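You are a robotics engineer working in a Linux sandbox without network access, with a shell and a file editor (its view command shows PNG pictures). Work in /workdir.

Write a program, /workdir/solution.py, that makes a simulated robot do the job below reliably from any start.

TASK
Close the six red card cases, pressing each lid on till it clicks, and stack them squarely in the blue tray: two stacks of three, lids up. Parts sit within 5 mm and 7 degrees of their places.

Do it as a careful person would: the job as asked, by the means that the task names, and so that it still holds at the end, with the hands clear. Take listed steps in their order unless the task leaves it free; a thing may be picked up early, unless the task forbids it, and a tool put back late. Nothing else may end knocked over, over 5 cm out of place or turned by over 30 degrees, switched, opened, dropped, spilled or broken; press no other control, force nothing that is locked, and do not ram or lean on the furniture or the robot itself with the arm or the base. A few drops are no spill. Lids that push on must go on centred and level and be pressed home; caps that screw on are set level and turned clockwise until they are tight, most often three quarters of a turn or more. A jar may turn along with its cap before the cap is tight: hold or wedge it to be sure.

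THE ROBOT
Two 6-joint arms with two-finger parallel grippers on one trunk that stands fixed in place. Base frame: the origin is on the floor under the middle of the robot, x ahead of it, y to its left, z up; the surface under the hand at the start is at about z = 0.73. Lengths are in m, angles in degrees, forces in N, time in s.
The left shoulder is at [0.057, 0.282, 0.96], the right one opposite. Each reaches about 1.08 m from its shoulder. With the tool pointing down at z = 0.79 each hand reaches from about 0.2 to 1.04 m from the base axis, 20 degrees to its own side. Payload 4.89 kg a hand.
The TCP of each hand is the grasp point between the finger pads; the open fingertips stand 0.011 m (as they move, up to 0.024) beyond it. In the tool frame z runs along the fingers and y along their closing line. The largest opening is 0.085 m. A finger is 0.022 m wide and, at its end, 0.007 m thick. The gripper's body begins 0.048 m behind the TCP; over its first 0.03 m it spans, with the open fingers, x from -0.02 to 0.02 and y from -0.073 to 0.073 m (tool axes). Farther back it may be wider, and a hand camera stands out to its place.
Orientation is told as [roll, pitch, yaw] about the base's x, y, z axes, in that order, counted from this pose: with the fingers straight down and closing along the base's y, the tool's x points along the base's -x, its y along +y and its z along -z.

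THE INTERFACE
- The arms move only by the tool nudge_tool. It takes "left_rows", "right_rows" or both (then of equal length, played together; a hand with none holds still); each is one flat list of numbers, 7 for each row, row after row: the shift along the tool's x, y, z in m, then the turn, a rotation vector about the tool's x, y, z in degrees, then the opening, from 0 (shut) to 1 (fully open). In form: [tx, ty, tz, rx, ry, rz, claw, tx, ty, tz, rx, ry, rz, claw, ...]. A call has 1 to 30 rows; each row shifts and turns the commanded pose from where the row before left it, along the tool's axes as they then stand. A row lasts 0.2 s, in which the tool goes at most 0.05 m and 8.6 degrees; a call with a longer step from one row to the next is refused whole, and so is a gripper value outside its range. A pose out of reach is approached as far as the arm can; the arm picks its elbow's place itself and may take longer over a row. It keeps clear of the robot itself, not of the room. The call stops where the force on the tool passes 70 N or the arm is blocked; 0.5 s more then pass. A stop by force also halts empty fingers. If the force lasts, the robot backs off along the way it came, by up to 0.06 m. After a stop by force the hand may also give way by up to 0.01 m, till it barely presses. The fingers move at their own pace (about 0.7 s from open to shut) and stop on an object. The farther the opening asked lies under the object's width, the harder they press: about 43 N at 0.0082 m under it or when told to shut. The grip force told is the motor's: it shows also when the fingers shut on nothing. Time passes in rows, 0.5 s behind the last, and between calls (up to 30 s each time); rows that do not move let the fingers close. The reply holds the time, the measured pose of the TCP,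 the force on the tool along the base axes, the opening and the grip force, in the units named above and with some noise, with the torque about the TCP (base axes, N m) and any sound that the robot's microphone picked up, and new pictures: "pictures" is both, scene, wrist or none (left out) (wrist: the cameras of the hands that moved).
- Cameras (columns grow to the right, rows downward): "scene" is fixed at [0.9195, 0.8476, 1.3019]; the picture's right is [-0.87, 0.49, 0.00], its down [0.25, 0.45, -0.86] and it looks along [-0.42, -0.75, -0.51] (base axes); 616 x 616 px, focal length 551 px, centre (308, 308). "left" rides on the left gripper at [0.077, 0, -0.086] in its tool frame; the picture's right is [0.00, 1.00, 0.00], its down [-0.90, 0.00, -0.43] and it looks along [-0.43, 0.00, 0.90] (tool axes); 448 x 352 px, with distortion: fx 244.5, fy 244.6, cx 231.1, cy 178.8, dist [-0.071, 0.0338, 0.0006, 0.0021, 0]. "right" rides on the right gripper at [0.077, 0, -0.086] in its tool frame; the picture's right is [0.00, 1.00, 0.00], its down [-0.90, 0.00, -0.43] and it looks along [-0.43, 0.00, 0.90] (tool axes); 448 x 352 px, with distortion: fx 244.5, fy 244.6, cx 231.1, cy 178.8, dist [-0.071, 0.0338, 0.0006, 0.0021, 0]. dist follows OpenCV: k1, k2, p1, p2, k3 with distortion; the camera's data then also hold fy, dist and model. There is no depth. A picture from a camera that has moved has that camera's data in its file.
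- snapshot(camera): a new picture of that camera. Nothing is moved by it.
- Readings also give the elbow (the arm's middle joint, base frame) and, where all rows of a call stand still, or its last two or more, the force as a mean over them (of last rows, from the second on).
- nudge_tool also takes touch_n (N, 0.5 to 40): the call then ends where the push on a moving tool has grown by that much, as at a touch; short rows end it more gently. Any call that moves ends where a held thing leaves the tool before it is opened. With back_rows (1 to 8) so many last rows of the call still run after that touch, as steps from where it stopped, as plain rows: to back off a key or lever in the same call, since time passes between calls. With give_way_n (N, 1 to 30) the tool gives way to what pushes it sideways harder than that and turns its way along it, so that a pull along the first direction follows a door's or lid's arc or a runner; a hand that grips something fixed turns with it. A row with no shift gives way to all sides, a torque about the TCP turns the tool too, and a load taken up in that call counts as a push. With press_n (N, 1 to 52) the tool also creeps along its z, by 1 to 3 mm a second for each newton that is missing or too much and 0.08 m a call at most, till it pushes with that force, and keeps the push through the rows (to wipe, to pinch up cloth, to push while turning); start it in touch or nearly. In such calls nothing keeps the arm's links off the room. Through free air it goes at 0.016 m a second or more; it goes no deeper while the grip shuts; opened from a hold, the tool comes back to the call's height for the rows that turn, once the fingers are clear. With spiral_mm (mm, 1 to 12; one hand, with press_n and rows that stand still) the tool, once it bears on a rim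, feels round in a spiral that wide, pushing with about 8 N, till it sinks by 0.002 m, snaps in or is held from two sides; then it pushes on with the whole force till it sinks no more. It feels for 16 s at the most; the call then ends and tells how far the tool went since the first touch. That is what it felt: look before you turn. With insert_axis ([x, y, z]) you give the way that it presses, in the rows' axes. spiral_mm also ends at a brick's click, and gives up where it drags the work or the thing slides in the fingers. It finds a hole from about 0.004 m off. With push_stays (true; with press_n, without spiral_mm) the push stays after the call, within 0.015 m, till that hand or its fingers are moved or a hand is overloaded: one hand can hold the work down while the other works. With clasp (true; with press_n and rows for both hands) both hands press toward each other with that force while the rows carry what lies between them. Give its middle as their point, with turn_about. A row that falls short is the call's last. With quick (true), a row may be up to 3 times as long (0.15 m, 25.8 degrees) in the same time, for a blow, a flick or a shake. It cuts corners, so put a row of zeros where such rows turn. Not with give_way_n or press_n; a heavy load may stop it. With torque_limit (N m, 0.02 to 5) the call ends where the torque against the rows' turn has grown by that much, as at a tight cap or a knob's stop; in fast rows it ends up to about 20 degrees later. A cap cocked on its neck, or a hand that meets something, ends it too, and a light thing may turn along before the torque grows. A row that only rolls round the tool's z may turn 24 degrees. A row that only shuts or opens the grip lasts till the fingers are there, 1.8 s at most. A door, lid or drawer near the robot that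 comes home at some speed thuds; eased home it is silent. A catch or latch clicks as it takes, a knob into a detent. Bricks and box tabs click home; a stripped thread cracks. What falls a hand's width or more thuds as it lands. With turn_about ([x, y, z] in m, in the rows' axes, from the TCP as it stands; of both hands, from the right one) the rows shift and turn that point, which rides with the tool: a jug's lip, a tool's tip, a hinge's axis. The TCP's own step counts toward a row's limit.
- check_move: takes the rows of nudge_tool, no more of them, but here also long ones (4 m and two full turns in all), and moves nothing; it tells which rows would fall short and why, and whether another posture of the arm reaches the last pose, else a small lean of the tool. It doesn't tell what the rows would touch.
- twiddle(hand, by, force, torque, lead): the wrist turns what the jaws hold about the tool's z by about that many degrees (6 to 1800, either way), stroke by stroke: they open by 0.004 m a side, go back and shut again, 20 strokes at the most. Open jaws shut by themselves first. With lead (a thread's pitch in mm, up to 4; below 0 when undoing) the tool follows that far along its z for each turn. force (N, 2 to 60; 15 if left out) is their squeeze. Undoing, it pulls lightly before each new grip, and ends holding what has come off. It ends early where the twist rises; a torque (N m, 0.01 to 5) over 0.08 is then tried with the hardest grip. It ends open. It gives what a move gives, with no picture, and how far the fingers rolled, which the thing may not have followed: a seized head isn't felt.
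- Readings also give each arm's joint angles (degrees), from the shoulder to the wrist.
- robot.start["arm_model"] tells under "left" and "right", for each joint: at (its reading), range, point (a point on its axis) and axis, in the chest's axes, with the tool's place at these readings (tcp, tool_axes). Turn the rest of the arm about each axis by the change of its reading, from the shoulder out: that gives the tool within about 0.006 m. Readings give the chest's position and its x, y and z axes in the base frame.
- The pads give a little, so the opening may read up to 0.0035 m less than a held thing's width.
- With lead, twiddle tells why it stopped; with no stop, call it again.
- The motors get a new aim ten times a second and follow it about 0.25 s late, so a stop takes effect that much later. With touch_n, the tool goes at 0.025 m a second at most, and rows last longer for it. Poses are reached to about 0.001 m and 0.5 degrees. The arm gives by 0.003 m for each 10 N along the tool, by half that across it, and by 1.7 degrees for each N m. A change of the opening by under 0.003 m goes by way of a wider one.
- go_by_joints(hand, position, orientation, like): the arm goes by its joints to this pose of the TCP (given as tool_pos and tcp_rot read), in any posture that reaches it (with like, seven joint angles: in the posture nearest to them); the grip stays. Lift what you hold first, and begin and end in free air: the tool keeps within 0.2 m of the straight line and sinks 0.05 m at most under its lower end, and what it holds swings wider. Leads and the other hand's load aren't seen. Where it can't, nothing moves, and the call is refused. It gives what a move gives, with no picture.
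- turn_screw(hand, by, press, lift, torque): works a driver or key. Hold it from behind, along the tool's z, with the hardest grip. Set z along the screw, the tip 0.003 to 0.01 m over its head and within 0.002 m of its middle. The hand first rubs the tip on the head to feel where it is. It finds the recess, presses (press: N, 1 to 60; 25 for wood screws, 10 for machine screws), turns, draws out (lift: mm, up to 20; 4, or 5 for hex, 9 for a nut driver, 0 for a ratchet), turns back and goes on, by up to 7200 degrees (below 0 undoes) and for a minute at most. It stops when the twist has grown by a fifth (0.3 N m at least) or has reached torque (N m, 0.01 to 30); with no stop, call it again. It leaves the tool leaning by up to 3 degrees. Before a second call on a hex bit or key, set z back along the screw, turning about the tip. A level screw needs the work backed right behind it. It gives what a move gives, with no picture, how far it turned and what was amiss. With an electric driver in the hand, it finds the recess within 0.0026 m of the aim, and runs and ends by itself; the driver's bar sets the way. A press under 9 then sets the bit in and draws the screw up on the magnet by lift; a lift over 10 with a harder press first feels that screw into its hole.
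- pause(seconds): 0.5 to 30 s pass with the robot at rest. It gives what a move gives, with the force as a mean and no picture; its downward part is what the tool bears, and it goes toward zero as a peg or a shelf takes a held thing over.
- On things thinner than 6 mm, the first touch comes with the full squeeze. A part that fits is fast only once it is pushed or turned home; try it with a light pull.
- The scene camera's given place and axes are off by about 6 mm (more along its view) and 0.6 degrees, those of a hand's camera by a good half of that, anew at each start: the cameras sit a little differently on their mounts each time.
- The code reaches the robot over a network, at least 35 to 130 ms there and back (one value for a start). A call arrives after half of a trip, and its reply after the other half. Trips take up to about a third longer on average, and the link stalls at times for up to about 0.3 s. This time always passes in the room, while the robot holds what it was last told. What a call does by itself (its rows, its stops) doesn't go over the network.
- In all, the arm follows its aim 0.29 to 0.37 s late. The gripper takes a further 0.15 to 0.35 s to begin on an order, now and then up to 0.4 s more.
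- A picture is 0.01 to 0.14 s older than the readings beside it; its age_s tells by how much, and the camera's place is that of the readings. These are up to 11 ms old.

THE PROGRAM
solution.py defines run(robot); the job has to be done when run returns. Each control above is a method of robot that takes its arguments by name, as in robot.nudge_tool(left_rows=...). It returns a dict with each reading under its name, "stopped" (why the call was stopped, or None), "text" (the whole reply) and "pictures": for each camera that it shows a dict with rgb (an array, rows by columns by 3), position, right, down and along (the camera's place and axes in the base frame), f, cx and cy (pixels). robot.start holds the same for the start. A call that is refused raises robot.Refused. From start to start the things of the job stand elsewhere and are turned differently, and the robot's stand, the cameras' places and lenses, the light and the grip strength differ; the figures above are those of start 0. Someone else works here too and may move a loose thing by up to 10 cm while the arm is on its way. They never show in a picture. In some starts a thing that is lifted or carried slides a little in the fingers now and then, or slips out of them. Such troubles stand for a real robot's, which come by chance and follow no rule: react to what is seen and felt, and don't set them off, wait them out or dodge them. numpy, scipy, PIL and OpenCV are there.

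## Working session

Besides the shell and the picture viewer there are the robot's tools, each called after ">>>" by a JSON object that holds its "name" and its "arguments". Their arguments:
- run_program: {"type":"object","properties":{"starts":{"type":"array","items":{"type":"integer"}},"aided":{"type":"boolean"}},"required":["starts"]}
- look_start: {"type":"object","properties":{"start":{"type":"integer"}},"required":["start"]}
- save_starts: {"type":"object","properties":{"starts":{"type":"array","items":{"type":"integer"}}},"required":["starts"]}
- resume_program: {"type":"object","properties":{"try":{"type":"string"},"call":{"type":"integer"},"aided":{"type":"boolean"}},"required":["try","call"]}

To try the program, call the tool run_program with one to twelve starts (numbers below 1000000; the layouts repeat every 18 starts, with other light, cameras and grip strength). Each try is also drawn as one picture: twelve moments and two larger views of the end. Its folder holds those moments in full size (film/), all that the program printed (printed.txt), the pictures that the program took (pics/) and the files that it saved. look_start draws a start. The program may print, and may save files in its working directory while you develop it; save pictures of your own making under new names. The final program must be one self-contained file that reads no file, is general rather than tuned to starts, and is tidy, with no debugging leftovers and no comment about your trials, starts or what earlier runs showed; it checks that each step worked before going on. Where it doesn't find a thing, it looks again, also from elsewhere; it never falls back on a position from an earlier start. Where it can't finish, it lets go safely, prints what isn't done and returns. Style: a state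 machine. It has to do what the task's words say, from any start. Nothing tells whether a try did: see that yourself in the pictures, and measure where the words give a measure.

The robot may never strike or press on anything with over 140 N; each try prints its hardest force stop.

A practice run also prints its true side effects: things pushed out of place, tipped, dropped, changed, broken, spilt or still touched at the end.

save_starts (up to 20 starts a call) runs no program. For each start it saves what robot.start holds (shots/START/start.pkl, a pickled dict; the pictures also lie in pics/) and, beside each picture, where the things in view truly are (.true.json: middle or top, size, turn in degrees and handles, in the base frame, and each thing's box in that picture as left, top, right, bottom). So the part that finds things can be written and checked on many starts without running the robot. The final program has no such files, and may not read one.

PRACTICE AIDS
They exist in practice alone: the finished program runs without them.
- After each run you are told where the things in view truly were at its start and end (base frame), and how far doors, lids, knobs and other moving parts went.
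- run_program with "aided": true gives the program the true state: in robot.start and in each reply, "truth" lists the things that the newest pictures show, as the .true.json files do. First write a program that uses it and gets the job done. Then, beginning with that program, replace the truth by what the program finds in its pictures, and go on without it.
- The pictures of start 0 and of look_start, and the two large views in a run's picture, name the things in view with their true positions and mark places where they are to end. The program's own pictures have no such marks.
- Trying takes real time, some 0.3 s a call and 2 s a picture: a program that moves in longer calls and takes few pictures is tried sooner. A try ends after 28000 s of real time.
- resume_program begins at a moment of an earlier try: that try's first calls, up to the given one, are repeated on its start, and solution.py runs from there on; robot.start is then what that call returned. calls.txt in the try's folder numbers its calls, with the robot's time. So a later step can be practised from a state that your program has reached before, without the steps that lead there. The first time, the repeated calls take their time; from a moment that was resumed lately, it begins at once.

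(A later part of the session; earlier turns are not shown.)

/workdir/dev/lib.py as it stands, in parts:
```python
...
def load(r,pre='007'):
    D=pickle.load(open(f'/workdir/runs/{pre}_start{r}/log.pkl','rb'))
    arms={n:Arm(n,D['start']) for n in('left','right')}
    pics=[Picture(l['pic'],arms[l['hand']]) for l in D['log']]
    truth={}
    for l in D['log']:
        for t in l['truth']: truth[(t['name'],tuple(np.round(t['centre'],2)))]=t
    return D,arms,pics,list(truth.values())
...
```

```bash
cd /workdir && ls; ls dev; for f in dev/lib.py dev/s3.py dev/rp.py dev/logs.sh dev/sh.sh dev/h1.py dev/c1.py dev/v.py; do echo "#### $f"; cat $f; done; ls /tmp/l*.txt
```

```text
all.txt
dev
m0.png
m1.png
m2.png
pics
runs
shots
solution.py
src
start0
w.png
z.png
b2.py
b3.py
b4.py
b5.py
base0.py
base1.py
bench.py
build.sh
c1.py
c2.py
c3.py
c4.py
c5.py
c6.py
c7.py
c9.py
chk.py
collect.py
d1.py
d2.py
d3.py
d4.py
d5.py
d6.py
d7.py
dbg.py
e1.py
e2.py
e3.py
e4.py
ed.py
fake.py
grip_geo.py
h1.py
kin.py
lay.py
layouts.pkl
lib.py
logs.sh
m1.py
m2.py
mont.py
mont2.py
mont3.py
r1.py
r2.py
r3.py
rec.py
rp.py
s1.py
s2.py
s3.py
seg.py
sh.sh
v.py
v1.py
v10.py
v2.py
v3.py
v4.py
v5.py
v6.py
v7.py
v8.py
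v9.py
x1.py
#### dev/lib.py
import glob,pickle,sys
src=''.join(open(f).read() for f in sorted(glob.glob('/workdir/src/*.py')))
exec(compile(src,'all','exec'))
RUNS=[18,19,20,21,22,23,24,26]
def load(r,pre='007'):
    D=pickle.load(open(f'/workdir/runs/{pre}_start{r}/log.pkl','rb'))
    arms={n:Arm(n,D['start']) for n in('left','right')}
    pics=[Picture(l['pic'],arms[l['hand']]) for l in D['log']]
    truth={}
    for l in D['log']:
        for t in l['truth']: truth[(t['name'],tuple(np.round(t['centre'],2)))]=t
    return D,arms,pics,list(truth.values())
def true_kind(t):
    if 'tray' in t['name']: return TRAY
    if 'base' in t['name']: return BASE
    if 'lid' in t['name']: return UPTURNED if t['tilt']>90 else LID
def nearest(truth,th):
    c=apply(th.pose,[0,0,th.kind.height/2])
    t=min([t for t in truth if true_kind(t)],key=lambda t:np.linalg.norm(c-t['centre']))
    return t,(c-t['centre'])*1000,wrap(yaw_of(th.pose)-t['yaw'],180)
def draw(pic,things,reach=0.003,z=2):
    im=cv2.resize(np.uint8(np.clip(255*(np.clip(pic.rgb,0,255)/255)**0.6,0,255)),None,fx=z,fy=z,interpolation=cv2.INTER_CUBIC)
    for th in things:
        pts=pic.outline(th)[0]
        for q in pic.project(apply(th.pose,pts)):
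            if abs(q).max()<2000: cv2.circle(im,tuple(np.int32(np.round(((q+.5)*z-.5)*16))),10,(255,255,0),-1,cv2.LINE_AA,4)
        e=pic.edges(th,reach)
        if len(e.points):
            m=e.misfit()[0]; px=pic.project(apply(th.pose,e.points))-m[:,None]*e.normals
            for q in px: cv2.circle(im,tuple(np.int32(np.round(((q+.5)*z-.5)*16))),12,(0,255,255),-1,cv2.LINE_AA,4)
    return im
def save(ims,n=2):
    while len(ims)%n: ims.append(ims[0]*0)
    cv2.imwrite('/workdir/w.png',np.vstack([np.hstack(ims[i:i+n]) for i in range(0,len(ims),n)])[...,::-1])
KINDS={k.name:k for k in(BASE,LID,UPTURNED,CASE,STACKED)}
class Run:
    def __init__(s,run):
        s.D=pickle.load(open(f'/workdir/runs/{run}/rec.pkl','rb')); s.ctx=pickle.load(open(f'/workdir/runs/{run}/ctx.pkl','rb'))
        s.c={c['i']:c for c in s.ctx if 'cam' in c}; s.arms={n:Arm(n,s.D['start']) for n in('left','right')}
    def pic(s,i,mount=True):
        c=s.c[i]; p=s.D['log'][i][2]['pictures'][c['cam']]; arm=s.arms[c['cam']]
        if mount: arm.mount=c['mount']
        return Picture(dict(p,rgb=cv2.imdecode(p['rgb'],1)),arm)
    def parts(s,i): return [Thing(KINDS[k],p.copy()) for k,p in s.c[i]['parts']]
    def true(s,i): return [Thing(true_kind(t),flat_pose(*t['centre'][:2],t['centre'][2]-true_kind(t).height/2,t['yaw'])) for t in s.c[i]['truth'] if true_kind(t)]
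def surveys(runs=None):
    """yields name, arms, 8 pictures, truth, close pictures [(pic,truth)]"""
    for r in RUNS:
        if runs and f'007_start{r}' not in runs: continue
        D,arms,pics,truth=load(r); yield f'007_{r}',arms,pics[:8],truth,[(p,l['truth']) for p,l in zip(pics[8:],D['log'][8:])]
    for d in sorted(glob.glob('/workdir/runs/*/ctx.pkl')):
        run=d.split('/')[-2]
        if runs and run not in runs: continue
        R=Run(run); ids=[i for i,c in R.c.items() if c['where'].startswith('survey')]
        for k in range(0,len(ids)-7,8):
            for a in R.arms.values(): a.mount=np.eye(4)
            truth={}
            for i in ids[k:k+8]:
                for t in R.c[i]['truth']: truth[(t['name'],tuple(np.round(t['centre'],2)))]=t
            end=ids[k+8] if k+8<len(ids) else 1e9
            yield f'{run}_{k//8}',R.arms,[R.pic(i,False) for i in ids[k:k+8]],list(truth.values()),[(R.pic(i,False),c['truth']) for i,c in R.c.items() if ids[k]<i<end and c['where'].startswith('pick')]
KINDS.update({k.name:k for k in(TRAY,RAIL)})
class Checks:
    def __init__(s,run):
        s.run=run; s.D=pickle.load(open(f'/workdir/runs/{run}/rec.pkl','rb')); s.all=pickle.load(open(f'/workdir/runs/{run}/chk.pkl','rb')); s.arms={n:Arm(n,s.D['start']) for n in('left','right')}
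    def pics(s,c,mount=True):
        out=[]
        for n,a in s.arms.items(): a.mount=c['mounts'][n] if mount else np.eye(4)
        for i,h,clear in c['pics']:
            p=s.D['log'][i][2]['pictures'][h]; q=Picture(dict(p,rgb=cv2.imdecode(p['rgb'],1)),s.arms[h]); q.clear=np.float32(np.unpackbits(clear).reshape(q.clear.shape)); q.i=i; out.append(q)
        return out
    def truth(s,c):
        T={}
        for i,_,_ in c['pics']:
            for t in s.D['log'][i][2].get('truth') or []: T[(t['name'],tuple(np.round(t['centre'],2)))]=t
        return [t for t in T.values() if t['name'].startswith(('red case','stacking'))]
def TH(x): return Thing(KINDS[x[0]],x[1].copy())
def all_checks(pat='0*'): return [Checks(d.split('/')[-2]) for d in sorted(glob.glob(f'/workdir/runs/{pat}/chk.pkl'))]
#### dev/s3.py
# survey benchmark with the present code on recorded surveys (state as the run had it); PAT [first call of the survey, to draw: picture indices]
exec(open('/workdir/dev/lib.py').read())
import time
np.set_printoptions(precision=1,suppress=True,linewidth=200,floatmode='fixed',sign=' ')
def job_at(C,c):
    job=Job.__new__(Job); job.robot=type('R',(),dict(arms=list(C.arms.values())))
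    w=job.world=World(*[TH(x) for x in c['fixtures']]); w.parts=[TH(x) for x in c['parts']]; w.fallen=[TH(x) for x in c.get('fallen',[])]
    w.stacks=tuple([TH(x) for x in k] for k in c.get('stacks',([],[]))); w.closed=c.get('closed',0); job.calibrated=c['calibrated']; job.misses=job.troubles=job.idle=0
    pics=C.pics(c); job.look_around=lambda:pics
    return job,pics
def judge(C,c,job):
    T=[t for t in C.truth(c) if t['name'].startswith('red')]; out=[]; used=set()
    for p in job.world.parts+job.world.stacked:
        name='base' if p.kind is BASE else 'lid'; cc=apply(p.pose,[0,0,.011 if p.kind in(BASE,LID,UPTURNED) else .014])
        t=min([t for t in T if name in t['name']],key=lambda t:np.linalg.norm(cc-t['centre'])); e=(cc-t['centre'])*1000
        tilt=abs(wrap(t['tilt'],180)); flip=(t['tilt']>90)!=(p.kind is UPTURNED)
        if np.abs(e).max()>4.5 or flip or abs(tilt_of(p.pose)-tilt)>3.5 or abs(wrap(yaw_of(p.pose)-t['yaw'],180))>3:
            out.append(f"\n     {p.kind.name} at {cc*1000} e {e} yaw {wrap(yaw_of(p.pose)-t['yaw'],180):.0f} tilt {tilt_of(p.pose):.0f}/{t['tilt']}")
    odd=[(t['name'][9:],[int(v*1000) for v in t['centre']],t['tilt']) for t in T if 9<t['tilt']<171 or t['centre'][2]>.7575 and apart(shift(*t['centre']),job.world.tray.pose)>.07]
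    return ''.join(out),odd
if __name__=='__main__':
    for C in all_checks(sys.argv[1]):
        for c in C.all:
            if c['what']!='find_fixtures' or len(sys.argv)>2 and c['pics'][0][0]!=int(sys.argv[2]): continue
            job,pics=job_at(C,c); t0=time.time(); seen=[]; mc=job.mark_cases
            job.mark_cases=lambda parts:(seen.extend(parts),mc(parts))
            try: job.survey(); r='ok'
            except Trouble: r='MISS'; job.world.parts=seen
            bad,odd=judge(C,c,job)
            print(C.run,c['pics'][0][0],r,''.join(sorted(p.kind.name[0] for p in job.world.parts)),[len(s) for s in job.world.stacks],f'{time.time()-t0:.0f}s',odd or '',bad,flush=True)
            if len(sys.argv)>3: save([draw(pics[int(k)],job.world.parts) for k in sys.argv[3:]],2)
#### dev/rp.py
# replay a recorded try with the code that ran it; usage: rp.py RUN [from to]
import sys,pickle,re,inspect
def setup(run):
    code=open(f'/workdir/runs/{run}/solution.py').read().split('\nimport pickle as _pickle')[0]
    G={'__name__':'sol'}; import types; m=types.ModuleType('sol'); sys.modules['sol']=m; G=m.__dict__
    exec(compile(code,'sol','exec'),G); return G
class End(BaseException): pass
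class Replay:
    class Refused(Exception): pass
    def __init__(s,run,hook=None):
        D=pickle.load(open(f'/workdir/runs/{run}/rec.pkl','rb')); s.start=D['start']; s.log=D['log']; s.i=0; s.hook=hook
    def get(s,i):
        import cv2
        rep=dict(s.log[i][2]); rep['pictures']={c:dict(p,rgb=cv2.imdecode(p['rgb'],1)) for c,p in rep['pictures'].items()}; return rep
    def __getattr__(s,name):
        def call(**kw):
            if s.i>=len(s.log): raise End
            n,k,rep=s.log[s.i]; assert n==name,(s.i,n,name)
            if isinstance(rep,str): s.i+=1; raise s.Refused(rep)
            rep=s.get(s.i); s.i+=1
            if s.hook: s.hook(s.i-1,name,kw,rep)
            return rep
        return call
def where():
    return '/'.join(f.function for f in inspect.stack(0)[::-1] if f.filename=='sol' and f.function not in('run','play','go','<listcomp>'))
if __name__=='__main__':
    import numpy as np
    np.set_printoptions(precision=1,suppress=True,linewidth=200,floatmode='fixed')
    G=setup(sys.argv[1]); lo,hi=(int(sys.argv[2]),int(sys.argv[3])) if len(sys.argv)>2 else (0,0)
    def hook(i,name,kw,rep):
        if not lo<=i<=hi: return
        if name=='snapshot': print(i,where(),'pic',kw['camera']); return
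        for a in job.robot.arms:
            if a.name+'_rows' in kw:
                p=np.array(rep[a.name+'_tool_pos'])*1000
                print(i,where(),a.name[0],len(kw[a.name+'_rows'])//7,'t',rep['time'],p,'err',p-a.aim[:3,3]*1000,'F',np.array(rep[a.name+'_force']),'T',[round(x,2) for x in rep[a.name+'_wrist_torque']],rep[a.name+'_opening'],re.sub('stopped in row|the commanded.*| hand|the force on the tool','',rep['stopped'] or '')[:60],*[l for l in rep['text'].split('\n') if l.startswith('heard')])
    link=Replay(sys.argv[1],hook); job=G['Job'](link)
    G['print']=lambda *a: print('   >>',link.i-1,*a)
    try: job.run()
    except End: pass
#### dev/logs.sh
# logs.sh PREFIX : per-call logs of all tries of a batch, two at a time
cd /workdir; export OMP_NUM_THREADS=1
ls -d runs/$1_start* | sed 's/.*start//' | xargs -P2 -I{} sh -c "timeout 500 python3 -u dev/rp.py $1_start{} 0 9999 > /tmp/l{}.txt 2>&1"
#### dev/sh.sh
awk -v a=$2 -v b=$3 '{n=($1==">>")?$2:$1} n>=a && n<=b' /tmp/l$1.txt | sed 's/changed by as much as was asked/TOUCH/; s/  */ /g; s/<genexpr>.//; s/recover.empty_hands.put_on_board/rec/' | cut -c1-${4:-150}
#### dev/h1.py
import sys,re
for n in sys.argv[1:]:
    L=[l for l in open(f'/tmp/l{n}.txt') if re.match(r'\d+ (close|hand_over/take|pick/take)',l)]
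    out='';prev=''
    for l in L:
        w=l.split()[1]
        if 'take' in w: src='H' if 'hand' in w else 'P'; new=True; continue
        if w=='close/sight' and new:
            m=re.search(r'\[(.*?)\]',l).group(1).split(); out+=f"\n {n} {l.split()[0]} {src}{l.split()[2]} "; new=False
        if w=='close/sight' and prev not in('close/sight/look',): out+=' |'
        if 'feel' in w:
            F=[float(x) for x in re.search(r'F \[(.*?)\]',l).group(1).split()]
            out+=('T' if 'as was asked' in l else '.')+(f'{F[2]:.0f}' if abs(F[2])>1.5 else '')
        if 'snap' in l: out+='*'
        if w=='close/press/release/grip': out+=' '+re.search(r'\[(.*?)\]',l).group(1)
        if 'press_on_top' in w: out+='^'
        prev=w
    print(out)
#### dev/c1.py
# replay runs with their own code; keep every close check and every survey with its pictures and the truth.  RUN[:last call]
import sys; sys.path.insert(0,'/workdir/dev')
from rp import *
import numpy as np, pickle
for spec in sys.argv[1:]:
    run,_,stop=spec.partition(':')
    G=setup(run); out=[]; last={}; truth={}
    def hook(i,name,kw,rep):
        if name=='snapshot': last['i']=i
        if stop and i>int(stop): raise End
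    P=G['Picture']; init=P.__init__
    def pinit(s,shot,arm): init(s,shot,arm); s.i=last['i']
    P.__init__=pinit
    J=G['Job']
    def things(L): return [(t.kind.name,t.pose.copy()) for t in L]
    def state(s): return dict(mounts={x.name:x.mount.copy() for x in s.robot.arms},parts=things(s.world.parts),stacked=things(s.world.stacked),stacks=[things(k) for k in s.world.stacks],
        fallen=things(getattr(s.world,'fallen',[])),closed=getattr(s.world,'closed',0),fixtures=things([s.world.tray,s.world.rail]),loads=things([l.part for l in s.loads.values()]))
    def wrapm(name,desc):
        f=getattr(J,name)
        def g(s,*a):
            rec=dict(what=name,where=where(),ok=False,**state(s),**desc(s,*a)); out.append(rec)
            try: r=f(s,*a); rec['ok']=True
            finally: rec['after']={k:v for k,v in desc(s,*a).items() if k!='pics'}
            return r
        setattr(J,name,g)
    pics=lambda L:[(p.i,p.arm.name,np.packbits(p.clear>0)) for p in L]
    wrapm('confirm',lambda s,t,L,*a:dict(thing=things([t])[0],pics=pics(L)))
    wrapm('look_in_hand',lambda s,arm,p:dict(thing=things([s.loads[arm].part])[0],pics=pics([p] if not isinstance(p,list) else p)))
    wrapm('find_fixtures',lambda s,L:dict(pics=pics(L),calibrated=s.calibrated))
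    link=Replay(run,hook); job=J(link); G['print']=lambda *a:None
    try: job.run()
    except End: pass
    pickle.dump(out,open(f'/workdir/runs/{run}/chk.pkl','wb'))
#### dev/v.py
# show recorded pictures: RUN:i ...
exec(open('/workdir/dev/lib.py').read())
ims=[]; D={}
for spec in sys.argv[2:]:
    run,i=spec.split(':')
    if run not in D: D[run]=pickle.load(open(f'/workdir/runs/{run}/rec.pkl','rb'))
    rep=D[run]['log'][int(i)][2]; p,=rep['pictures'].values(); im=np.uint8(255*(cv2.imdecode(p['rgb'],1)/255)**.7); cv2.putText(im,spec[-6:],(2,14),0,.5,(255,255,0)); ims.append(im)
save(ims,int(sys.argv[1]))
/tmp/l54.txt
/tmp/l55.txt
/tmp/l64.txt
/tmp/l67.txt
/tmp/l72.txt
/tmp/l73.txt
/tmp/l74.txt
/tmp/l75.txt
/tmp/l76.txt
/tmp/l77.txt
/tmp/l78.txt
/tmp/l79.txt
/tmp/l80.txt
/tmp/l83.txt
/tmp/l87.txt
/tmp/l88.txt
```

```bash
cd /workdir && cat dev/fake.py; ls tries 2>/dev/null | tail -20; ls runs 2>/dev/null | tail
```

```text
exec(open('/workdir/dev/lib.py').read())
import json,time
np.set_printoptions(precision=3,suppress=True,linewidth=160)
def layout(s):
    T={}
    for c in('scene','left','right'):
        for t in json.load(open(f'/workdir/shots/{s}/pics/000_{c}.true.json'))['things']: T[(t['name'],tuple(t['centre']))]=t
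    import os
    if os.path.exists('/workdir/dev/layouts.pkl'):
        L=pickle.load(open('/workdir/dev/layouts.pkl','rb'))
        if s in L: return L[s]
    return list(T.values())
class Fake:
    class Refused(Exception): pass
    def __init__(s,n,seed=0,trouble=0.0,move=None):
        s.start=pickle.load(open(f'/workdir/shots/{n%18}/start.pkl','rb')); s.rng=np.random.default_rng(seed); s.trouble=trouble
        T=layout(n%18); s.t=0; s.calls=0; s.pics=0; s.notes=[]
        b=[t for t in T if 'board' in t['name']][0]
        M=np.eye(4) if move is None else shift(*move[:2])@shift(*b['centre'][:2])@turn('z',move[2])@shift(*-np.array(b['centre'][:2]))
        B=M@flat_pose(*b['centre'][:2],BOARD_Z,b['yaw']); s.w=World(Thing(TRAY,B@shift(y=.04)),Thing(RAIL,B@shift(y=.166)))
        for t in T:
            if 'case' in t['name']:
                k=true_kind(t); tilt=abs(wrap(t['tilt'],180)); P=M@flat_pose(*t['centre'],t['yaw'])
                if tilt:
                    loc=apply(inverse(s.w.board),P[:3,3])[:2]; ax=np.argmax(np.abs(loc)-BOARD_HALF); d=s.w.board[:3,ax]*np.sign(loc[ax])
                    R=spin(np.radians(tilt)*np.cross([0,0,1],d)); P[:3,:3]=R[:3,:3]@P[:3,:3]
                s.w.parts.append(Thing(k,P@shift(z=-.011)))
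        s.arms={h:Arm(h,s.start) for h in('left','right')}
        for a in s.arms.values():
            a.held=None; a.true_mount=shift(*s.rng.normal(0,.003,3))@spin(s.rng.normal(0,.005,3)); a.f=np.zeros(3); a.tq=np.zeros(3)
    def note(s,m): s.notes.append(m)
    def support(s,part):
        top=BOARD_Z if s.w.overhang(part.pose[:3,3])<0 else TABLE_Z; rim=None
        pts=apply(part.pose,lattice(np.linspace(-.062,.062,9),np.linspace(-.0395,.0395,7),[0]))
        loc=apply(inverse(s.w.tray.pose),pts)
        if ((abs(loc[:,0])<.106)&(abs(loc[:,1])<.0705)).any():
            top=BOARD_Z+(.0057 if ((abs(abs(loc[:,0])-.058)<.043)&(abs(loc[:,1])<.0655)).all() else .014)
        for o in s.w.parts:
            if o is part or any(a.held and a.held[0] is o for a in s.arms.values()) or o.pose[2,3]>part.pose[2,3]+.001: continue
            loc=apply(inverse(o.pose),pts)
            if (np.abs(loc[:,:2])<HALF).all(1).any():
                z=o.pose[2,3]+o.kind.height
                if part.kind is LID and o.kind is BASE:
                    off=apply(inverse(o.pose),part.pose[:3,3])[:2]
                    if tilt_of(part.pose)>1 and np.abs(off).max()<.007: s.hooked=o
                    if getattr(s,'hooked',None) is o:
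                        if np.abs(off).max()>.009: s.hooked=None
                        if tilt_of(part.pose)<1 and loc[:,2].min()<.022: o.pose=o.pose@shift(*(off-np.clip(off,-.0009,.0009)))
                        z=o.pose[2,3]+.004; rim=o
                if z>top: top=z
        return top,rim
    def nudge_tool(s,touch_n=None,**rows):
        s.calls+=1; stopped=None; heard=''
        R={h[:-5]:np.array(v).reshape(-1,7) for h,v in rows.items()}
        assert len({len(v) for v in R.values()})==1
        for v in R.values():
            assert len(v)<=30 and np.linalg.norm(v[:,:3],axis=1).max()<=.05 and np.linalg.norm(v[:,3:6],axis=1).max()<=8.6 and 0<=v[:,6].min()<=v[:,6].max()<=1,v
        for i in range(len(v)):
            s.t+=.2
            for h,v in R.items():
                a=s.arms[h]; r=v[i]; sub=10 if touch_n else 2
                for k in range(sub):
                    if k==0: P0=a.aim
                    a.aim=P0@shift(*r[:3]*(k+1)/sub)@spin(np.radians(r[3:6])*(k+1)/sub); a.pose=a.aim; a.f=np.zeros(3); a.tq=np.zeros(3); pen=0
                    if a.held:
                        part,rel=a.held; part.pose=a.pose@rel
                        if part.kind in(LID,UPTURNED) and part.pose[2,2]<-0.0:
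                            part.kind=LID if part.kind is UPTURNED else UPTURNED
                            for o in s.arms.values():
                                if o.held and o.held[0] is part: o.held=(part,o.held[1]@TURN_OVER)
                            part.pose=part.pose@TURN_OVER
                        top,base=s.support(part); pen=top-part.pose[2,3]
                        if pen>0.0002 and tilt_of(part.pose)<20:
                            a.pose=raised(a.aim,pen); part.pose=raised(part.pose,pen); a.f[2]=pen/.0003
                            for o in s.w.of(BASE):
                                if apart(o.pose,part.pose)<.01: c=o.pose[:3,3]-part.pose[:3,3]; c[2]=0; c=c/(np.linalg.norm(c)+1e-9)*.05; a.tq=np.cross(c,a.f)
                            if base is not None and pen>.0025:
                                heard='heard: snap'; s.w.parts.remove(base); part.kind=CASE; part.pose=raised(part.pose,base.pose[2,3]-part.pose[2,3]); a.held=(part,inverse(a.pose)@part.pose)
                            if pen>.008: s.note(f'RAM {pen:.3f}')
                    if touch_n and not a.held and a.opening>.084 and abs(apply(P0,r[:3])[2]-P0[2,3])<.001:
                        for o in s.w.parts:
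                            xx=-.011*np.sign(a.pose[2,0])*(abs(a.pose[2,0])>.2); q=apply(inverse(o.pose),apply(a.pose,[[xx,-.0425,.011],[xx,.0425,.011]])); w=.0368 if o.kind is BASE else .0395
                            if abs(q[:,0]).max()<.01 and abs(q[:,1].mean())<.01 and q[:,2].max()<.0215: o.pose=o.pose@shift(y=min(0,q[:,1].max()-w)+max(0,q[:,1].min()+w)); s.drawn=o
                    else: s.drawn=None
                    keep=s.w.parts; s.w.parts=[p for p in keep if not (p.kind is BASE and apart(p.pose,a.pose)<.012) and p is not s.drawn and not any(o.held and o.held[0] is p for o in s.arms.values())]; hit=s.w.blocked(apply(a.pose,gripper_points(max(a.opening,.002),a.opening)),-.0003,s.pinched(a)).any(); s.w.parts=keep
                    if hit and not touch_n: s.note(f'COLLISION {h} {a.pose[:3,3]}')
                    if touch_n and (hit or a.f[2]>touch_n): stopped='the force on the tool changed by as much as was asked'; a.aim=a.pose; break
                lo,hi=a.low.copy(),a.high.copy(); a.low=lo-[4,4,8,4,8,4]; a.high=hi+[4,4,4,4,8,4]
                if a.joints(a.pose) is None: s.note(f'SHORT {h} {a.pose[:3,3]}')
                a.low,a.high=lo,hi
                s.fingers(a,r[6]*.085)
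                if a.held and np.linalg.norm(r[:3])>.02 and s.rng.random()<s.trouble*.02:
                    part,rel=a.held
                    if s.rng.random()<.5: a.held=(part,rel@shift(s.rng.normal(0,.005))); s.note('slide')
                    else: a.held=None; a.opening=0; s.settle(part); s.note('slip'); stopped=f'({h} hand): it left the tool'
            if len(R)==2 or True:
                L,Rr=s.arms.values()
                d=np.linalg.norm(apply(L.pose,gripper_points(.085))[:,None]-apply(Rr.pose,gripper_points(.085))[None],axis=2).min() if np.linalg.norm(L.pose[:3,3]-Rr.pose[:3,3])<.35 else 1
                if d<.006: s.note(f'HANDS {d:.3f}')
            if stopped: break
        if s.rng.random()<s.trouble*.01:
            loose=[p for p in s.w.parts if p.lies_flat]
            if loose:
                p=loose[s.rng.integers(len(loose))]; sp=[q for q in s.w.free_spots(p) if .02<apart(q,p.pose)<.1]
                if sp and not any(np.linalg.norm(a.pose[:3,3]-p.pose[:3,3])<.15 for a in s.arms.values()): p.pose=sp[s.rng.integers(len(sp))]; s.note('moved')
        s.t+=.75
        rep=dict(stopped=stopped,text=heard,time=round(s.t,1))
        for h,a in s.arms.items():
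            rep[h+'_tool_pos']=a.pose[:3,3]; rep[h+'_tcp_rot']=Rotation.from_matrix((a.pose@DOWN)[:3,:3]).as_euler('xyz',degrees=True)
            rep[h+'_force']=a.f; rep[h+'_wrist_torque']=a.tq; rep[h+'_opening']=a.opening
        return rep
    def pinched(s,a):
        for p in s.w.parts:
            loc=apply(inverse(p.pose),a.pose[:3,3])
            if a.opening<.03 and p.kind in(BASE,UPTURNED) and (np.abs(loc[:2])<HALF+.02).all() and loc[2]<.07: return p
    def settle(s,part):
        part.pose=flat_pose(*part.pose[:3,3],yaw_of(part.pose)); top,_=s.support(part)
        if part.pose[2,3]-top>.004: s.note(f'DROP {part.pose[2,3]-top:.3f}')
        part.pose[2,3]=top
    def fingers(s,a,want):
        if a.held:
            if want>a.opening:
                part=a.held[0]; a.held=None; a.opening=want
                if not any(o.held and o.held[0] is part for o in s.arms.values()): s.settle(part)
            return
        if want<a.opening-.001 and want<.001:
            tip=apply(a.pose,[0,0,.01 if a.opening>.03 else .02])
            for p in s.w.parts:
                loc=apply(inverse(p.pose),tip); rel=inverse(a.pose)@p.pose
                if not -.005<loc[2]<p.kind.height+.002: continue
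                if a.opening>.08 and abs(loc[0])<.06 and abs(loc[1])<.003 and abs(rel[1,1])>.99:
                    if abs(rel[1,3])>.002 or abs(rel[1,0])>.03: s.note(f'OFF {rel[1,3]:.4f} {rel[1,0]:.3f}')
                    rel=spin(np.cross(rel[:3,1],[0,np.sign(rel[1,1]),0]))@rel; rel[1,3]=0; a.held=(p,rel); a.opening=.0743 if p.kind is BASE else .0798; return
                if a.opening<.03 and p.kind in(BASE,UPTURNED) and abs(np.max(np.abs(loc[:2])-HALF)+.003)<.006: a.held=(p,rel); a.opening=.001; return
        a.opening=want
    def snapshot(s,camera):
        s.pics+=1; a=s.arms[camera]; C=np.eye(4); al=np.array([-.43,0,.9]); al/=np.linalg.norm(al)
        C[:3,:3]=np.column_stack([[0,1,0],np.cross(al,[0,1,0]),al]); C[:3,3]=.077,0,-.086; G=a.pose@C; W=inverse(G@a.true_mount); eye=(G@a.true_mount)[:3,3]
        Z=2; im=np.full((352*Z,448*Z,3),(100,130,110),np.uint8)
        def pr(P):
            Q=apply(W,P)
            if (Q[:,2]<.01).all(): return None
            if (Q[:,2]<.01).any():
                Q=np.array([q for q in Q if q[2]>=.01]+[p+(q-p)*(.01-p[2])/(q[2]-p[2]) for p in Q for q in Q if p[2]<.01<q[2]])
            return cv2.convexHull(np.float32((Q[:,:2]/Q[:,2:]*244.5+[231.1,178.8])*Z-.5))
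        def fill(h,c,clip=None):
            if h is None: return
            if clip is not None:
                ar,h=cv2.intersectConvexConvex(h,clip)
                if h is None: return
            cv2.fillConvexPoly(im,np.int32(np.round(h*16)),c,cv2.LINE_8,4)
        def rect(th,ins,z): x,y=th.kind.half-ins-.0001; return apply(th.pose,lattice((-x,x),(-y,y),[z]))
        fill(pr(rect(Thing(BOARD,s.w.board),0,0)),(140,140,140)); fill(pr(s.w.rail.corners()),(170,140,90)); fill(pr(s.w.tray.corners()),(90,130,200))
        for th in sorted(s.w.parts,key=lambda t:(round(t.pose[2,3],2),-np.linalg.norm(t.pose[:3,3]-eye))):
            if apply(inverse(th.pose),eye)[2]<0 and th.kind in(LID,UPTURNED): th=Thing(LID if th.kind is UPTURNED else UPTURNED,th.pose@TURN_OVER)
            fill(pr(np.vstack([rect(th,*p) for p in th.kind.profile])),(70,8,8))
            if th.kind in(LID,CASE): fill(pr(rect(th,*th.kind.profile[-1])),(190,45,45))
            else:
                rim=pr(rect(th,.004,HEIGHT))
                if rim is None: continue
                fill(pr(rect(th,.004,.002)),(180,40,40),rim)
                if th.kind is BASE: fill(pr(apply(th.pose,lattice((DIVIDER-.0005,DIVIDER+.0005),(-.036,.036),(.002,.022)))),(50,5,5),rim)
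        im=cv2.resize(im,(448,352),interpolation=cv2.INTER_AREA)
        return dict(pictures={camera:dict(rgb=im,position=G[:3,3],right=G[:3,0],down=G[:3,1],along=G[:3,2],f=244.5,cx=231.1,cy=178.8)})
    def result(s):
        ok=0
        for pk in(0,1):
            for l in range(3):
                P=s.w.place(pk,l); ok+=any(p.kind is CASE and np.linalg.norm(p.pose[:3,3]-P[:3,3])<.003 for p in s.w.parts)
        return ok
def trial(n,verbose=False,**kw):
    global MAX_TROUBLES,MAX_STEPS
    MAX_STEPS=120 if not kw.get('trouble') else 260
    MAX_TROUBLES=5 if not kw.get('trouble') else 30
    f=Fake(n,**kw)
    if len(f.w.parts)!=12: print(n,'incomplete layout',len(f.w.parts)); return
    seq=[]; t0=time.time(); job=Job(f)
    orig=job.hover
    def pick(*args):
        e=job.errand; g=e.grasp
        seq.append(f"{e.then.name[0] if e.then is not State.SLIDE else 'D'}{e.arm.name[0]}{e.part.kind.name[0] if e.then in (State.MOVE,State.SLIDE) else ''}{int(round(tilt_of(g.pose))) or ''}{'w' if g.width<.01 else ''}")
        if verbose: print(seq[-1],e.part.pose[:3,3],round(e.cost,1),e.goal if np.ndim(e.goal)==0 else e.goal[:3,3])
        return orig(*args)
    job.hover=pick; job.run()
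    print(n,'OK' if f.result()==6 else 'FAIL',f'{f.t:.0f}s calls {f.calls} pics {f.pics} cpu {time.time()-t0:.0f}',' '.join(seq),f.notes[:6],flush=True)
    return f,job
if __name__=='__main__':
    for n in sys.argv[1:]: trial(int(n),len(sys.argv)==2)
012_start76
012_start79
013_start72
014_start72
015_start77
015_start78
015_start80
015_start83
015_start87
015_start88
```

```bash
cd /workdir && sh dev/sh.sh 87 0 105 170; head -c 1500 runs/015_start87/printed.txt
```

```text
0 find_board/look_with_both l 14 t 3.7 [ 778.9 211.6 1126.1] err [-2.0 -0.4 -0.6] F [-0.2 0.5 -0.3] T [0.0, 0.01, -0.01] 0.0853 
0 find_board/look_with_both r 14 t 3.7 [ 782.3 -212.8 1126.3] err [ 1.4 -0.8 -0.4] F [ 1.3 0.1 -0.6] T [0.01, 0.0, 0.0] 0.0851 
1 find_board/look_with_both/look pic left
2 find_board/look_with_both/look pic right
3 survey/look_around/look_with_both l 10 t 11.1 [ 665.6 508.3 1042.7] err [1.7 0.5 0.9] F [-0.5 0.0 -0.9] T [-0.01, -0.05, -0.01] 0.0853 
3 survey/look_around/look_with_both r 10 t 11.1 [ 686.5 -50.1 1037.8] err [-0.5 2.3 0.4] F [ 0.3 -0.3 0.2] T [0.01, 0.02, 0.03] 0.0851 
4 survey/look_around/look_with_both/look pic left
5 survey/look_around/look_with_both/look pic right
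6 survey/look_around/look_with_both l 6 t 13.4 [ 662.8 375.7 1042.0] err [ 0.9 -0.1 -0.1] F [-0.6 -0.1 0.4] T [0.0, 0.01, 0.0] 0.0853 
6 survey/look_around/look_with_both r 6 t 13.4 [ 672.5 -196.6 1040.3] err [ 0.3 -0.4 0.3] F [-1.0 -0.2 1.0] T [-0.01, 0.02, 0.01] 0.0851 
7 survey/look_around/look_with_both/look pic left
8 survey/look_around/look_with_both/look pic right
9 survey/look_around/look_with_both l 6 t 15.8 [ 669.4 240.4 1038.5] err [ 0.5 -1.3 -2.2] F [ 0.6 0.3 -0.4] T [-0.01, -0.02, 0.01] 0.0853 
9 survey/look_around/look_with_both r 6 t 15.8 [ 662.4 -333.3 1041.9] err [ 0.7 -1.0 0.1] F [-0.3 -0.1 -0.2] T [0.05, -0.01, -0.01] 0.0851 
10 survey/look_around/look_with_both/look pic left
11 survey/look_around/look_with_both/look pic right
12 survey/look_around/look_with_both l 13 t 19.7 [798.9 222.2 943.7] err [-1.5 0.8 0.8] F [-0.8 1.0 -0.4] T [0.01, 0.0, -0.03] 0.0853 
12 survey/look_around/look_with_both r 13 t 19.7 [798.3 -98.5 942.1] err [-1.3 0.1 -0.8] F [ 0.9 0.3 -0.1] T [-0.01, -0.03, -0.02] 0.0851 
13 survey/look_around/look_with_both/look pic left
14 survey/look_around/look_with_both/look pic right
15 survey/look_around/look_with_both l 7 t 22.2 [801.4 442.8 944.5] err [0.4 1.4 1.6] F [0.2 0.4 0.4] T [-0.02, -0.01, 0.0] 0.0853 
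15 survey/look_around/look_with_both r 7 t 22.2 [765.1 97.7 947.4] err [-1.2 -1.3 0.2] F [ 0.3 -0.4 0.5] T [0.0, 0.01, 0.0] 0.0851 
16 survey/look_around/look_with_both/look pic left
17 survey/look_around/look_with_both/look pic right
18 survey/look_around/look_with_both l 22 t 27.8 [801.9 454.3 942.6] err [ 0.9 -0.5 -0.3] F [0.3 0.3 0.8] T [0.01, -0.02, 0.0] 0.0853 
18 survey/look_around/look_with_both r 22 t 27.8 [ 800.8 -104.9 943.2] err [1.2 0.3 0.3] F [ 0.2 -0.4 -0.3] T [0.01, -0.03, 0.0] 0.0851 
19 survey/look_around/look_with_both/look pic left
20 survey/look_around/look_with_both/look pic right
21 survey/look_around/look_with_both l 8 t 30.6 [800.4 215.4 941.4] err [-0.0 0.6 -1.5] F [ 0.5 -0.7 0.9] T [0.04, -0.02, -0.01] 0.0853 
21 survey/look_around/look_with_both r 8 t 30.6 [ 799.4 -344.5 944.0] err [0.4 0.7 1.1] F [-0.4 0.3 -0.4] T [0.01, 0.0, 0.0] 0.0851 
22 survey/look_around/look_with_both/look pic left
23 survey/look_around/look_with_both/look pic right
24 slide/hover/park r 10 t 49.0 [ 452.2 -419.2 1000.0] err [2.2 0.8 0.0] F [ 0.4 -0.1 -0.9] T [-0.01, 0.0, 0.0] 0.0851 
25 slide/hover/travel l 7 t 51.2 [918.1 305.0 816.8] err [ 0.8 -0.2 -1.4] F [-0.1 -0.1 -0.7] T [-0.02, 0.01, 0.01] 0.0853 
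26 slide/hover/look pic left
27 slide/straddle/settle l 2 t 52.6 [917.3 303.8 798.1] err [ 0.1 -0.0 -1.1] F [0.6 0.3 0.9] T [0.0, 0.0, -0.01] 0.0853 
28 slide/straddle/settle l 2 t 53.8 [917.3 303.9 799.3] err [0.1 0.1 0.1] F [ 0.2 -0.1 -0.2] T [-0.01, 0.03, -0.01] 0.0853 
29 slide/straddle/feel l 18 t 58.1 [915.9 304.1 772.2] err [-1.3 0.3 1.0] F [-0.4 0.2 -0.6] T [-0.02, 0.02, 0.0] 0.0853 
30 slide/feel l 10 t 60.9 [901.1 303.8 771.6] err [ 0.1 -0.6 0.4] F [-0.1 0.0 -0.3] T [-0.02, 0.0, -0.03] 0.0853 
31 slide l 4 t 62.5 [905.5 306.1 817.6] err [-1.2 1.9 -0.6] F [-0.6 0.4 0.3] T [-0.01, 0.0, -0.01] 0.0853 
32 slide/look pic left
33 slide/hover/travel l 6 t 67.7 [919.8 464.7 820.4] err [ 2.0 -0.7 2.2] F [0.9 0.3 0.0] T [-0.01, 0.02, -0.01] 0.0853 
34 slide/hover/look pic left
35 slide/straddle/settle l 2 t 69.1 [918.3 463.0 798.9] err [ 0.5 -0.4 -0.3] F [-0.3 -0.2 0.5] T [-0.02, 0.03, 0.02] 0.0853 
36 slide/straddle/feel l 18 t 73.5 [917.0 463.1 770.9] err [-0.8 -0.3 -0.3] F [0.0 0.3 0.5] T [0.01, -0.06, 0.01] 0.0853 
37 slide/feel l 11 t 76.5 [901.0 463.0 769.6] err [-0.3 0.1 -1.6] F [ 0.4 1.0 -0.2] T [0.0, -0.01, -0.03] 0.0853 
38 slide l 4 t 78.1 [905.7 462.9 817.5] err [ 1.4 -0.1 -0.7] F [ 0.0 -0.1 -0.5] T [-0.01, -0.02, -0.03] 0.0853 
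39 slide/look pic left
40 slide/hover/travel l 10 t 83.5 [671.3 232.2 820.0] err [-1.2 -0.1 1.8] F [ 0.6 -0.3 0.1] T [-0.01, 0.0, 0.0] 0.0853 
41 slide/hover/look pic left
42 slide/straddle/settle l 2 t 84.9 [672.8 231.4 798.5] err [ 0.2 0.1 -0.7] F [0.1 0.2 0.1] T [-0.01, 0.02, 0.01] 0.0853 
43 slide/straddle/feel l 18 t 89.3 [671.3 231.4 771.9] err [-1.3 0.1 0.7] F [-0.5 -0.4 0.3] T [0.03, 0.0, 0.03] 0.0853 
44 slide/feel l 19 t 93.9 [698.0 219.2 771.6] err [-0.2 -0.2 0.4] F [-0.1 -0.4 0.9] T [-0.01, 0.0, 0.02] 0.0853 
45 slide l 4 t 95.5 [690.0 222.1 818.0] err [-3.0 0.3 -0.2] F [-0.6 -0.1 -0.1] T [0.03, 0.03, 0.0] 0.0853 
46 slide/look pic left
47 slide/hover/park l 14 t 101.8 [ 452.6 420.3 1000.1] err [2.6 0.3 0.1] F [0.4 1.0 0.0] T [0.04, -0.02, -0.01] 0.0853 
48 slide/hover/travel r 14 t 105.4 [ 915.6 -257.9 815.1] err [ 0.1 -2.4 -3.1] F [-0.6 0.1 -0.6] T [0.0, -0.02, -0.03] 0.0851 
49 slide/hover/look pic right
50 slide/straddle/settle r 2 t 106.8 [ 913.8 -255.9 799.5] err [-0.8 -0.8 0.3] F [0.7 0.6 0.3] T [0.03, -0.01, -0.01] 0.0851 
51 slide/straddle/settle r 2 t 107.9 [ 914.5 -254.6 799.6] err [-0.1 0.5 0.4] F [1.1 0.3 0.2] T [-0.01, -0.04, 0.03] 0.0851 
52 slide/straddle/feel r 18 t 112.3 [ 913.3 -254.3 770.7] err [-1.3 0.8 -0.5] F [-0.7 0.4 -0.1] T [0.01, -0.01, -0.01] 0.0851 
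53 slide/feel r 10 t 115.1 [ 898.4 -256.2 770.7] err [-0.0 -0.5 -0.5] F [ 0.6 -0.1 0.3] T [0.02, 0.01, 0.03] 0.0851 
54 slide r 4 t 116.6 [ 903.8 -254.7 818.9] err [-0.3 0.8 0.7] F [0.0 0.0 0.4] T [0.01, -0.01, 0.0] 0.0851 
55 slide/look pic right
56 pick/hover/park r 12 t 122.4 [ 450.7 -422.5 1001.9] err [ 0.7 -2.5 1.9] F [ 0.0 0.6 -0.5] T [-0.01, 0.02, -0.01] 0.0851 
57 pick/hover/travel l 12 t 125.6 [661.2 563.9 803.8] err [ 1.0 -1.2 0.2] F [-0.1 0.2 -0.4] T [0.0, 0.0, 0.02] 0.0853 
58 pick/hover/look pic left
59 pick/straddle/settle l 2 t 127.0 [659.5 569.3 784.3] err [ 0.3 -0.0 0.1] F [-0.2 -0.1 0.3] T [-0.03, 0.02, -0.01] 0.0853 
60 pick/straddle/feel l 18 t 131.4 [658.9 565.8 757.5] err [-0.3 0.3 1.0] F [ 0.2 -0.2 0.7] T [0.0, 0.0, 0.0] 0.0853 
61 pick/take/grip l 1 t 133.4 [658.9 565.9 757.9] err [-0.1 0.2 0.6] F [ 0.5 -0.5 0.1] T [-0.01, -0.02, 0.02] 0.0809 
62 pick l 2 t 134.6 [659.1 567.3 804.0] err [ 0.2 1.4 -0.7] F [ 0.5 -0.2 -0.7] T [-0.01, -0.03, 0.01] 0.0809 
63 close/sight l 13 t 138.0 [902.3 170.6 807.5] err [-0.4 -0.3 -0.0] F [-0.4 0.4 -0.6] T [0.01, 0.02, 0.04] 0.0809 
64 close/sight/look pic left
65 close/sight l 5 t 140.1 [907.4 277.6 808.7] err [ 0.9 -0.7 0.1] F [0.1 0.4 0.0] T [-0.02, 0.04, -0.02] 0.0809 
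66 close/sight/look pic left
67 close l 3 t 141.7 [901.2 312.9 811.6] err [0.6 0.4 0.9] F [ 0.1 -0.7 -0.3] T [0.02, -0.01, -0.02] 0.0809 
68 close/settle l 2 t 142.9 [900.5 312.7 800.8] err [-0.1 0.2 0.1] F [-0.5 0.1 -0.6] T [0.0, 0.02, 0.03] 0.0809 
69 close/feel l 10 t 145.7 [900.1 311.8 787.4] err [-0.5 -0.7 0.7] F [ 0.0 0.4 -0.1] T [-0.02, -0.03, -0.01] 0.0809 
70 close/feel l 7 t 147.9 [906.9 305.3 786.4] err [-0.0 -0.5 -0.3] F [-0.6 0.9 -0.6] T [0.02, 0.01, 0.03] 0.0809 
71 close/feel l 8 t 150.2 [910.7 301.9 777.0] err [-0.6 -0.0 -0.3] F [ 0.0 0.0 -0.1] T [0.0, 0.01, 0.03] 0.0809 
72 close/feel l 5 t 152.0 [906.7 306.9 777.0] err [ 0.2 -0.1 0.7] F [-0.3 0.4 -0.4] T [0.0, 0.03, 0.0] 0.0809 
73 close/feel l 10 t 154.2 [906.8 306.9 769.9] err [-0.6 0.9 7.6] F [0.4 0.5 0.8] T [-0.08, 0.05, 0.02] 0.0809 7 (left): TOUCH; 
74 close/push_home l 7 t 156.3 [907.0 307.1 767.0] err [0.2 0.2 2.6] F [-1.1 1.2 5.3] T [-0.27, 0.26, -0.04] 0.0805 
75 close/push_home l 5 t 158.1 [907.3 306.6 766.8] err [ 0.5 -0.3 4.4] F [-1.5 0.9 8.4] T [-0.16, 0.35, -0.11] 0.0805 
76 close/push_home l 1 t 159.1 [907.6 305.8 767.6] err [ 0.3 -0.8 0.8] F [ 0.1 -0.5 1.9] T [0.0, 0.11, -0.01] 0.0805 
77 close/push_home/let_go/release/grip l 1 t 160.5 [907.6 305.8 767.1] err [ 0.1 -0.2 -0.3] F [-0.7 0.3 -0.3] T [-0.02, 0.0, 0.02] 0.0853 
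78 close/push_home/let_go l 2 t 161.6 [908.4 306.0 814.0] err [ 0.8 0.2 -0.2] F [-0.1 -0.2 0.0] T [0.02, 0.06, -0.02] 0.0853 
79 press/hover/travel l 3 t 164.7 [907.8 303.5 839.6] err [ 0.4 -0.7 0.1] F [0.3 1.2 0.0] T [0.03, 0.01, -0.01] 0.0853 
80 press/hover/look pic left
81 press/hover/grip l 1 t 166.8 [907.8 303.6 839.6] err [ 0.1 -0.1 0.0] F [-0.6 -0.2 -0.7] T [-0.02, 0.04, 0.01] 0.0161 
82 press/grip l 1 t 168.2 [907.8 303.6 839.6] err [ 0.0 -0.0 0.0] F [ 0.3 0.5 -0.4] T [0.02, 0.01, -0.04] 0.0 
83 press l 2 t 169.4 [906.1 305.0 812.7] err [-1.3 0.8 0.2] F [0.4 0.0 0.5] T [0.02, -0.01, 0.01] 0.0 
84 press/feel l 23 t 174.8 [907.4 304.9 790.3] err [ 0.0 0.7 13.8] F [-4.6 0.9 25.2] T [-0.01, 0.12, -0.01] 0.0 heard: snap
 >> 84 PRESS: there is no lid on the base
85 recover/empty_hands/grip l 1 t 177.1 [908.3 304.9 791.0] err [ 0.9 0.7 14.5] F [-0.7 0.0 0.6] T [-0.03, -0.03, 0.0] 0.0162 
86 recover/empty_hands l 2 t 178.3 [906.9 305.4 826.9] err [ -1.0 0.8 -14.1] F [-1.0 -0.2 0.0] T [-0.01, -0.03, -0.02] 0.0162 
87 survey/look_around/look_with_both l 14 t 182.8 [ 633.4 484.8 1042.2] err [-1.6 -0.4 0.3] F [0.8 0.4 0.8] T [0.05, -0.02, 0.0] 0.0852 
87 survey/look_around/look_with_both r 14 t 182.8 [ 655.8 -80.8 1037.6] err [-1.7 -1.8 0.1] F [-0.6 -1.3 0.1] T [0.01, 0.02, 0.01] 0.0851 
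88 survey/look_around/look_with_both/look pic left
89 survey/look_around/look_with_both/look pic right
90 survey/look_around/look_with_both l 6 t 185.1 [ 636.5 355.0 1039.4] err [ 2.1 0.1 -2.5] F [-0.8 -0.3 -0.7] T [-0.01, -0.04, 0.01] 0.0852 
90 survey/look_around/look_with_both r 6 t 185.1 [ 642.6 -221.2 1037.5] err [ 0.5 -0.1 -2.7] F [-0.2 -0.3 -0.2] T [0.0, -0.03, 0.01] 0.0851 
91 survey/look_around/look_with_both/look pic left
92 survey/look_around/look_with_both/look pic right
93 survey/look_around/look_with_both l 5 t 187.2 [ 640.9 223.9 1041.4] err [-2.3 2.8 1.1] F [ 0.2 0.4 -0.1] T [0.01, -0.02, 0.01] 0.0852 
93 survey/look_around/look_with_both r 5 t 187.2 [ 631.8 -353.7 1042.0] err [-0.2 1.2 0.1] F [ 0.1 -0.2 -0.4] T [0.02, 0.0, -0.02] 0.0851 
94 survey/look_around/look_with_both/look pic left
95 survey/look_around/look_with_both/look pic right
96 survey/look_around/look_with_both l 13 t 191.2 [772.7 190.0 942.6] err [ 0.7 -3.5 -0.3] F [ 0.1 -0.1 0.8] T [-0.04, -0.02, 0.03] 0.0852 
96 survey/look_around/look_with_both r 13 t 191.2 [ 772.0 -126.9 942.6] err [ 1.1 -0.4 -0.3] F [ 0.2 -0.2 0.8] T [0.02, 0.03, 0.01] 0.0851 
97 survey/look_around/look_with_both/look pic left
98 survey/look_around/look_with_both/look pic right
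99 survey/look_around/look_with_both l 7 t 193.9 [772.6 413.6 939.8] err [-0.2 0.1 -3.1] F [ 0.2 -0.6 -0.1] T [0.04, 0.0, -0.03] 0.0852 
99 survey/look_around/look_with_both r 7 t 193.9 [754.0 81.4 946.7] err [-0.7 -1.1 0.6] F [0.4 0.6 0.6] T [-0.01, 0.01, 0.03] 0.0851 
100 survey/look_around/look_with_both/look pic left
101 survey/look_around/look_with_both/look pic right
102 survey/look_around/look_with_both l 22 t 199.5 [772.4 427.9 945.3] err [-0.5 1.0 2.4] F [ 0.3 -0.9 0.2] T [0.02, 0.0, -0.01] 0.0852 
102 survey/look_around/look_with_both r 22 t 199.5 [ 772.1 -131.6 943.0] err [1.3 1.5 0.1] F [-0.5 -0.7 -0.4] T [-0.02, -0.01, -0.04] 0.0851 
103 survey/look_around/look_with_both/look pic left
104 survey/look_around/look_with_both/look pic right
105 survey/look_around/look_with_both l 8 t 202.2 [770.5 188.0 944.1] err [-1.5 1.1 1.2] F [-0.3 -0.5 0.1] T [-0.03, 0.0, -0.03] 0.0852 
105 survey/look_around/look_with_both r 8 t 202.2 [ 770.6 -374.3 943.1] err [ 0.6 -1.2 0.2] F [ 0.1 1.1 -0.1] T [-0.01, 0.02, 0.04] 0.0851 
PRESS: there is no lid on the base
STACK: the case does not come to rest at its place
STACK: the case does not come to rest at its place
Not done: 2 cases are not stacked, and 1 of them are not closed.
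```

```bash
cd /workdir && cat > dev/tr.py <<'EOF'
# truth near a place over the calls of a run: RUN x y radius from to
import pickle,sys,numpy as np
D=pickle.load(open(f'/workdir/runs/{sys.argv[1]}/rec.pkl','rb')); x,y,r,a,b=map(float,sys.argv[2:7]); last=None
for i,(n,k,rep) in enumerate(D['log']):
    if a<=i<=b and n=='snapshot':
        s=[(t['name'][9:],[round(v*1000,1) for v in t['centre']],t['yaw'],t['tilt']) for t in rep.get('truth') or [] if np.hypot(t['centre'][0]*1000-x,t['centre'][1]*1000-y)<r and 'board' not in t['name']]
        if s and s!=last: print(i,s); last=s
EOF
python3 dev/tr.py 015_start87 905 305 30 0 130; python3 dev/tr.py 015_start87 660 565 30 0 130; OMP_NUM_THREADS=1 python3 dev/v.py 3 015_start87:26 015_start87:32 015_start87:58 015_start87:64 015_start87:66 015_start87:80
```

```text
1 [('base', [916.0, 305.0, 753.0], -92.0, 0)]
32 [('base', [907.0, 305.0, 753.0], -92.0, 0)]
66 [('base', [907.0, 305.0, 753.0], -92.0, 0), ('lid', [908.0, 276.0, 800.0], 88.0, 4)]
80 [('base', [907.0, 305.0, 753.0], -92.0, 0), ('lid', [907.0, 305.0, 757.0], 88.0, 0)]
88 [('base', [900.0, 305.0, 753.0], -92.0, 0), ('lid', [900.0, 305.0, 756.0], 88.0, 0)]
1 [('lid', [659.0, 563.0, 749.0], 103.0, 6)]
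```

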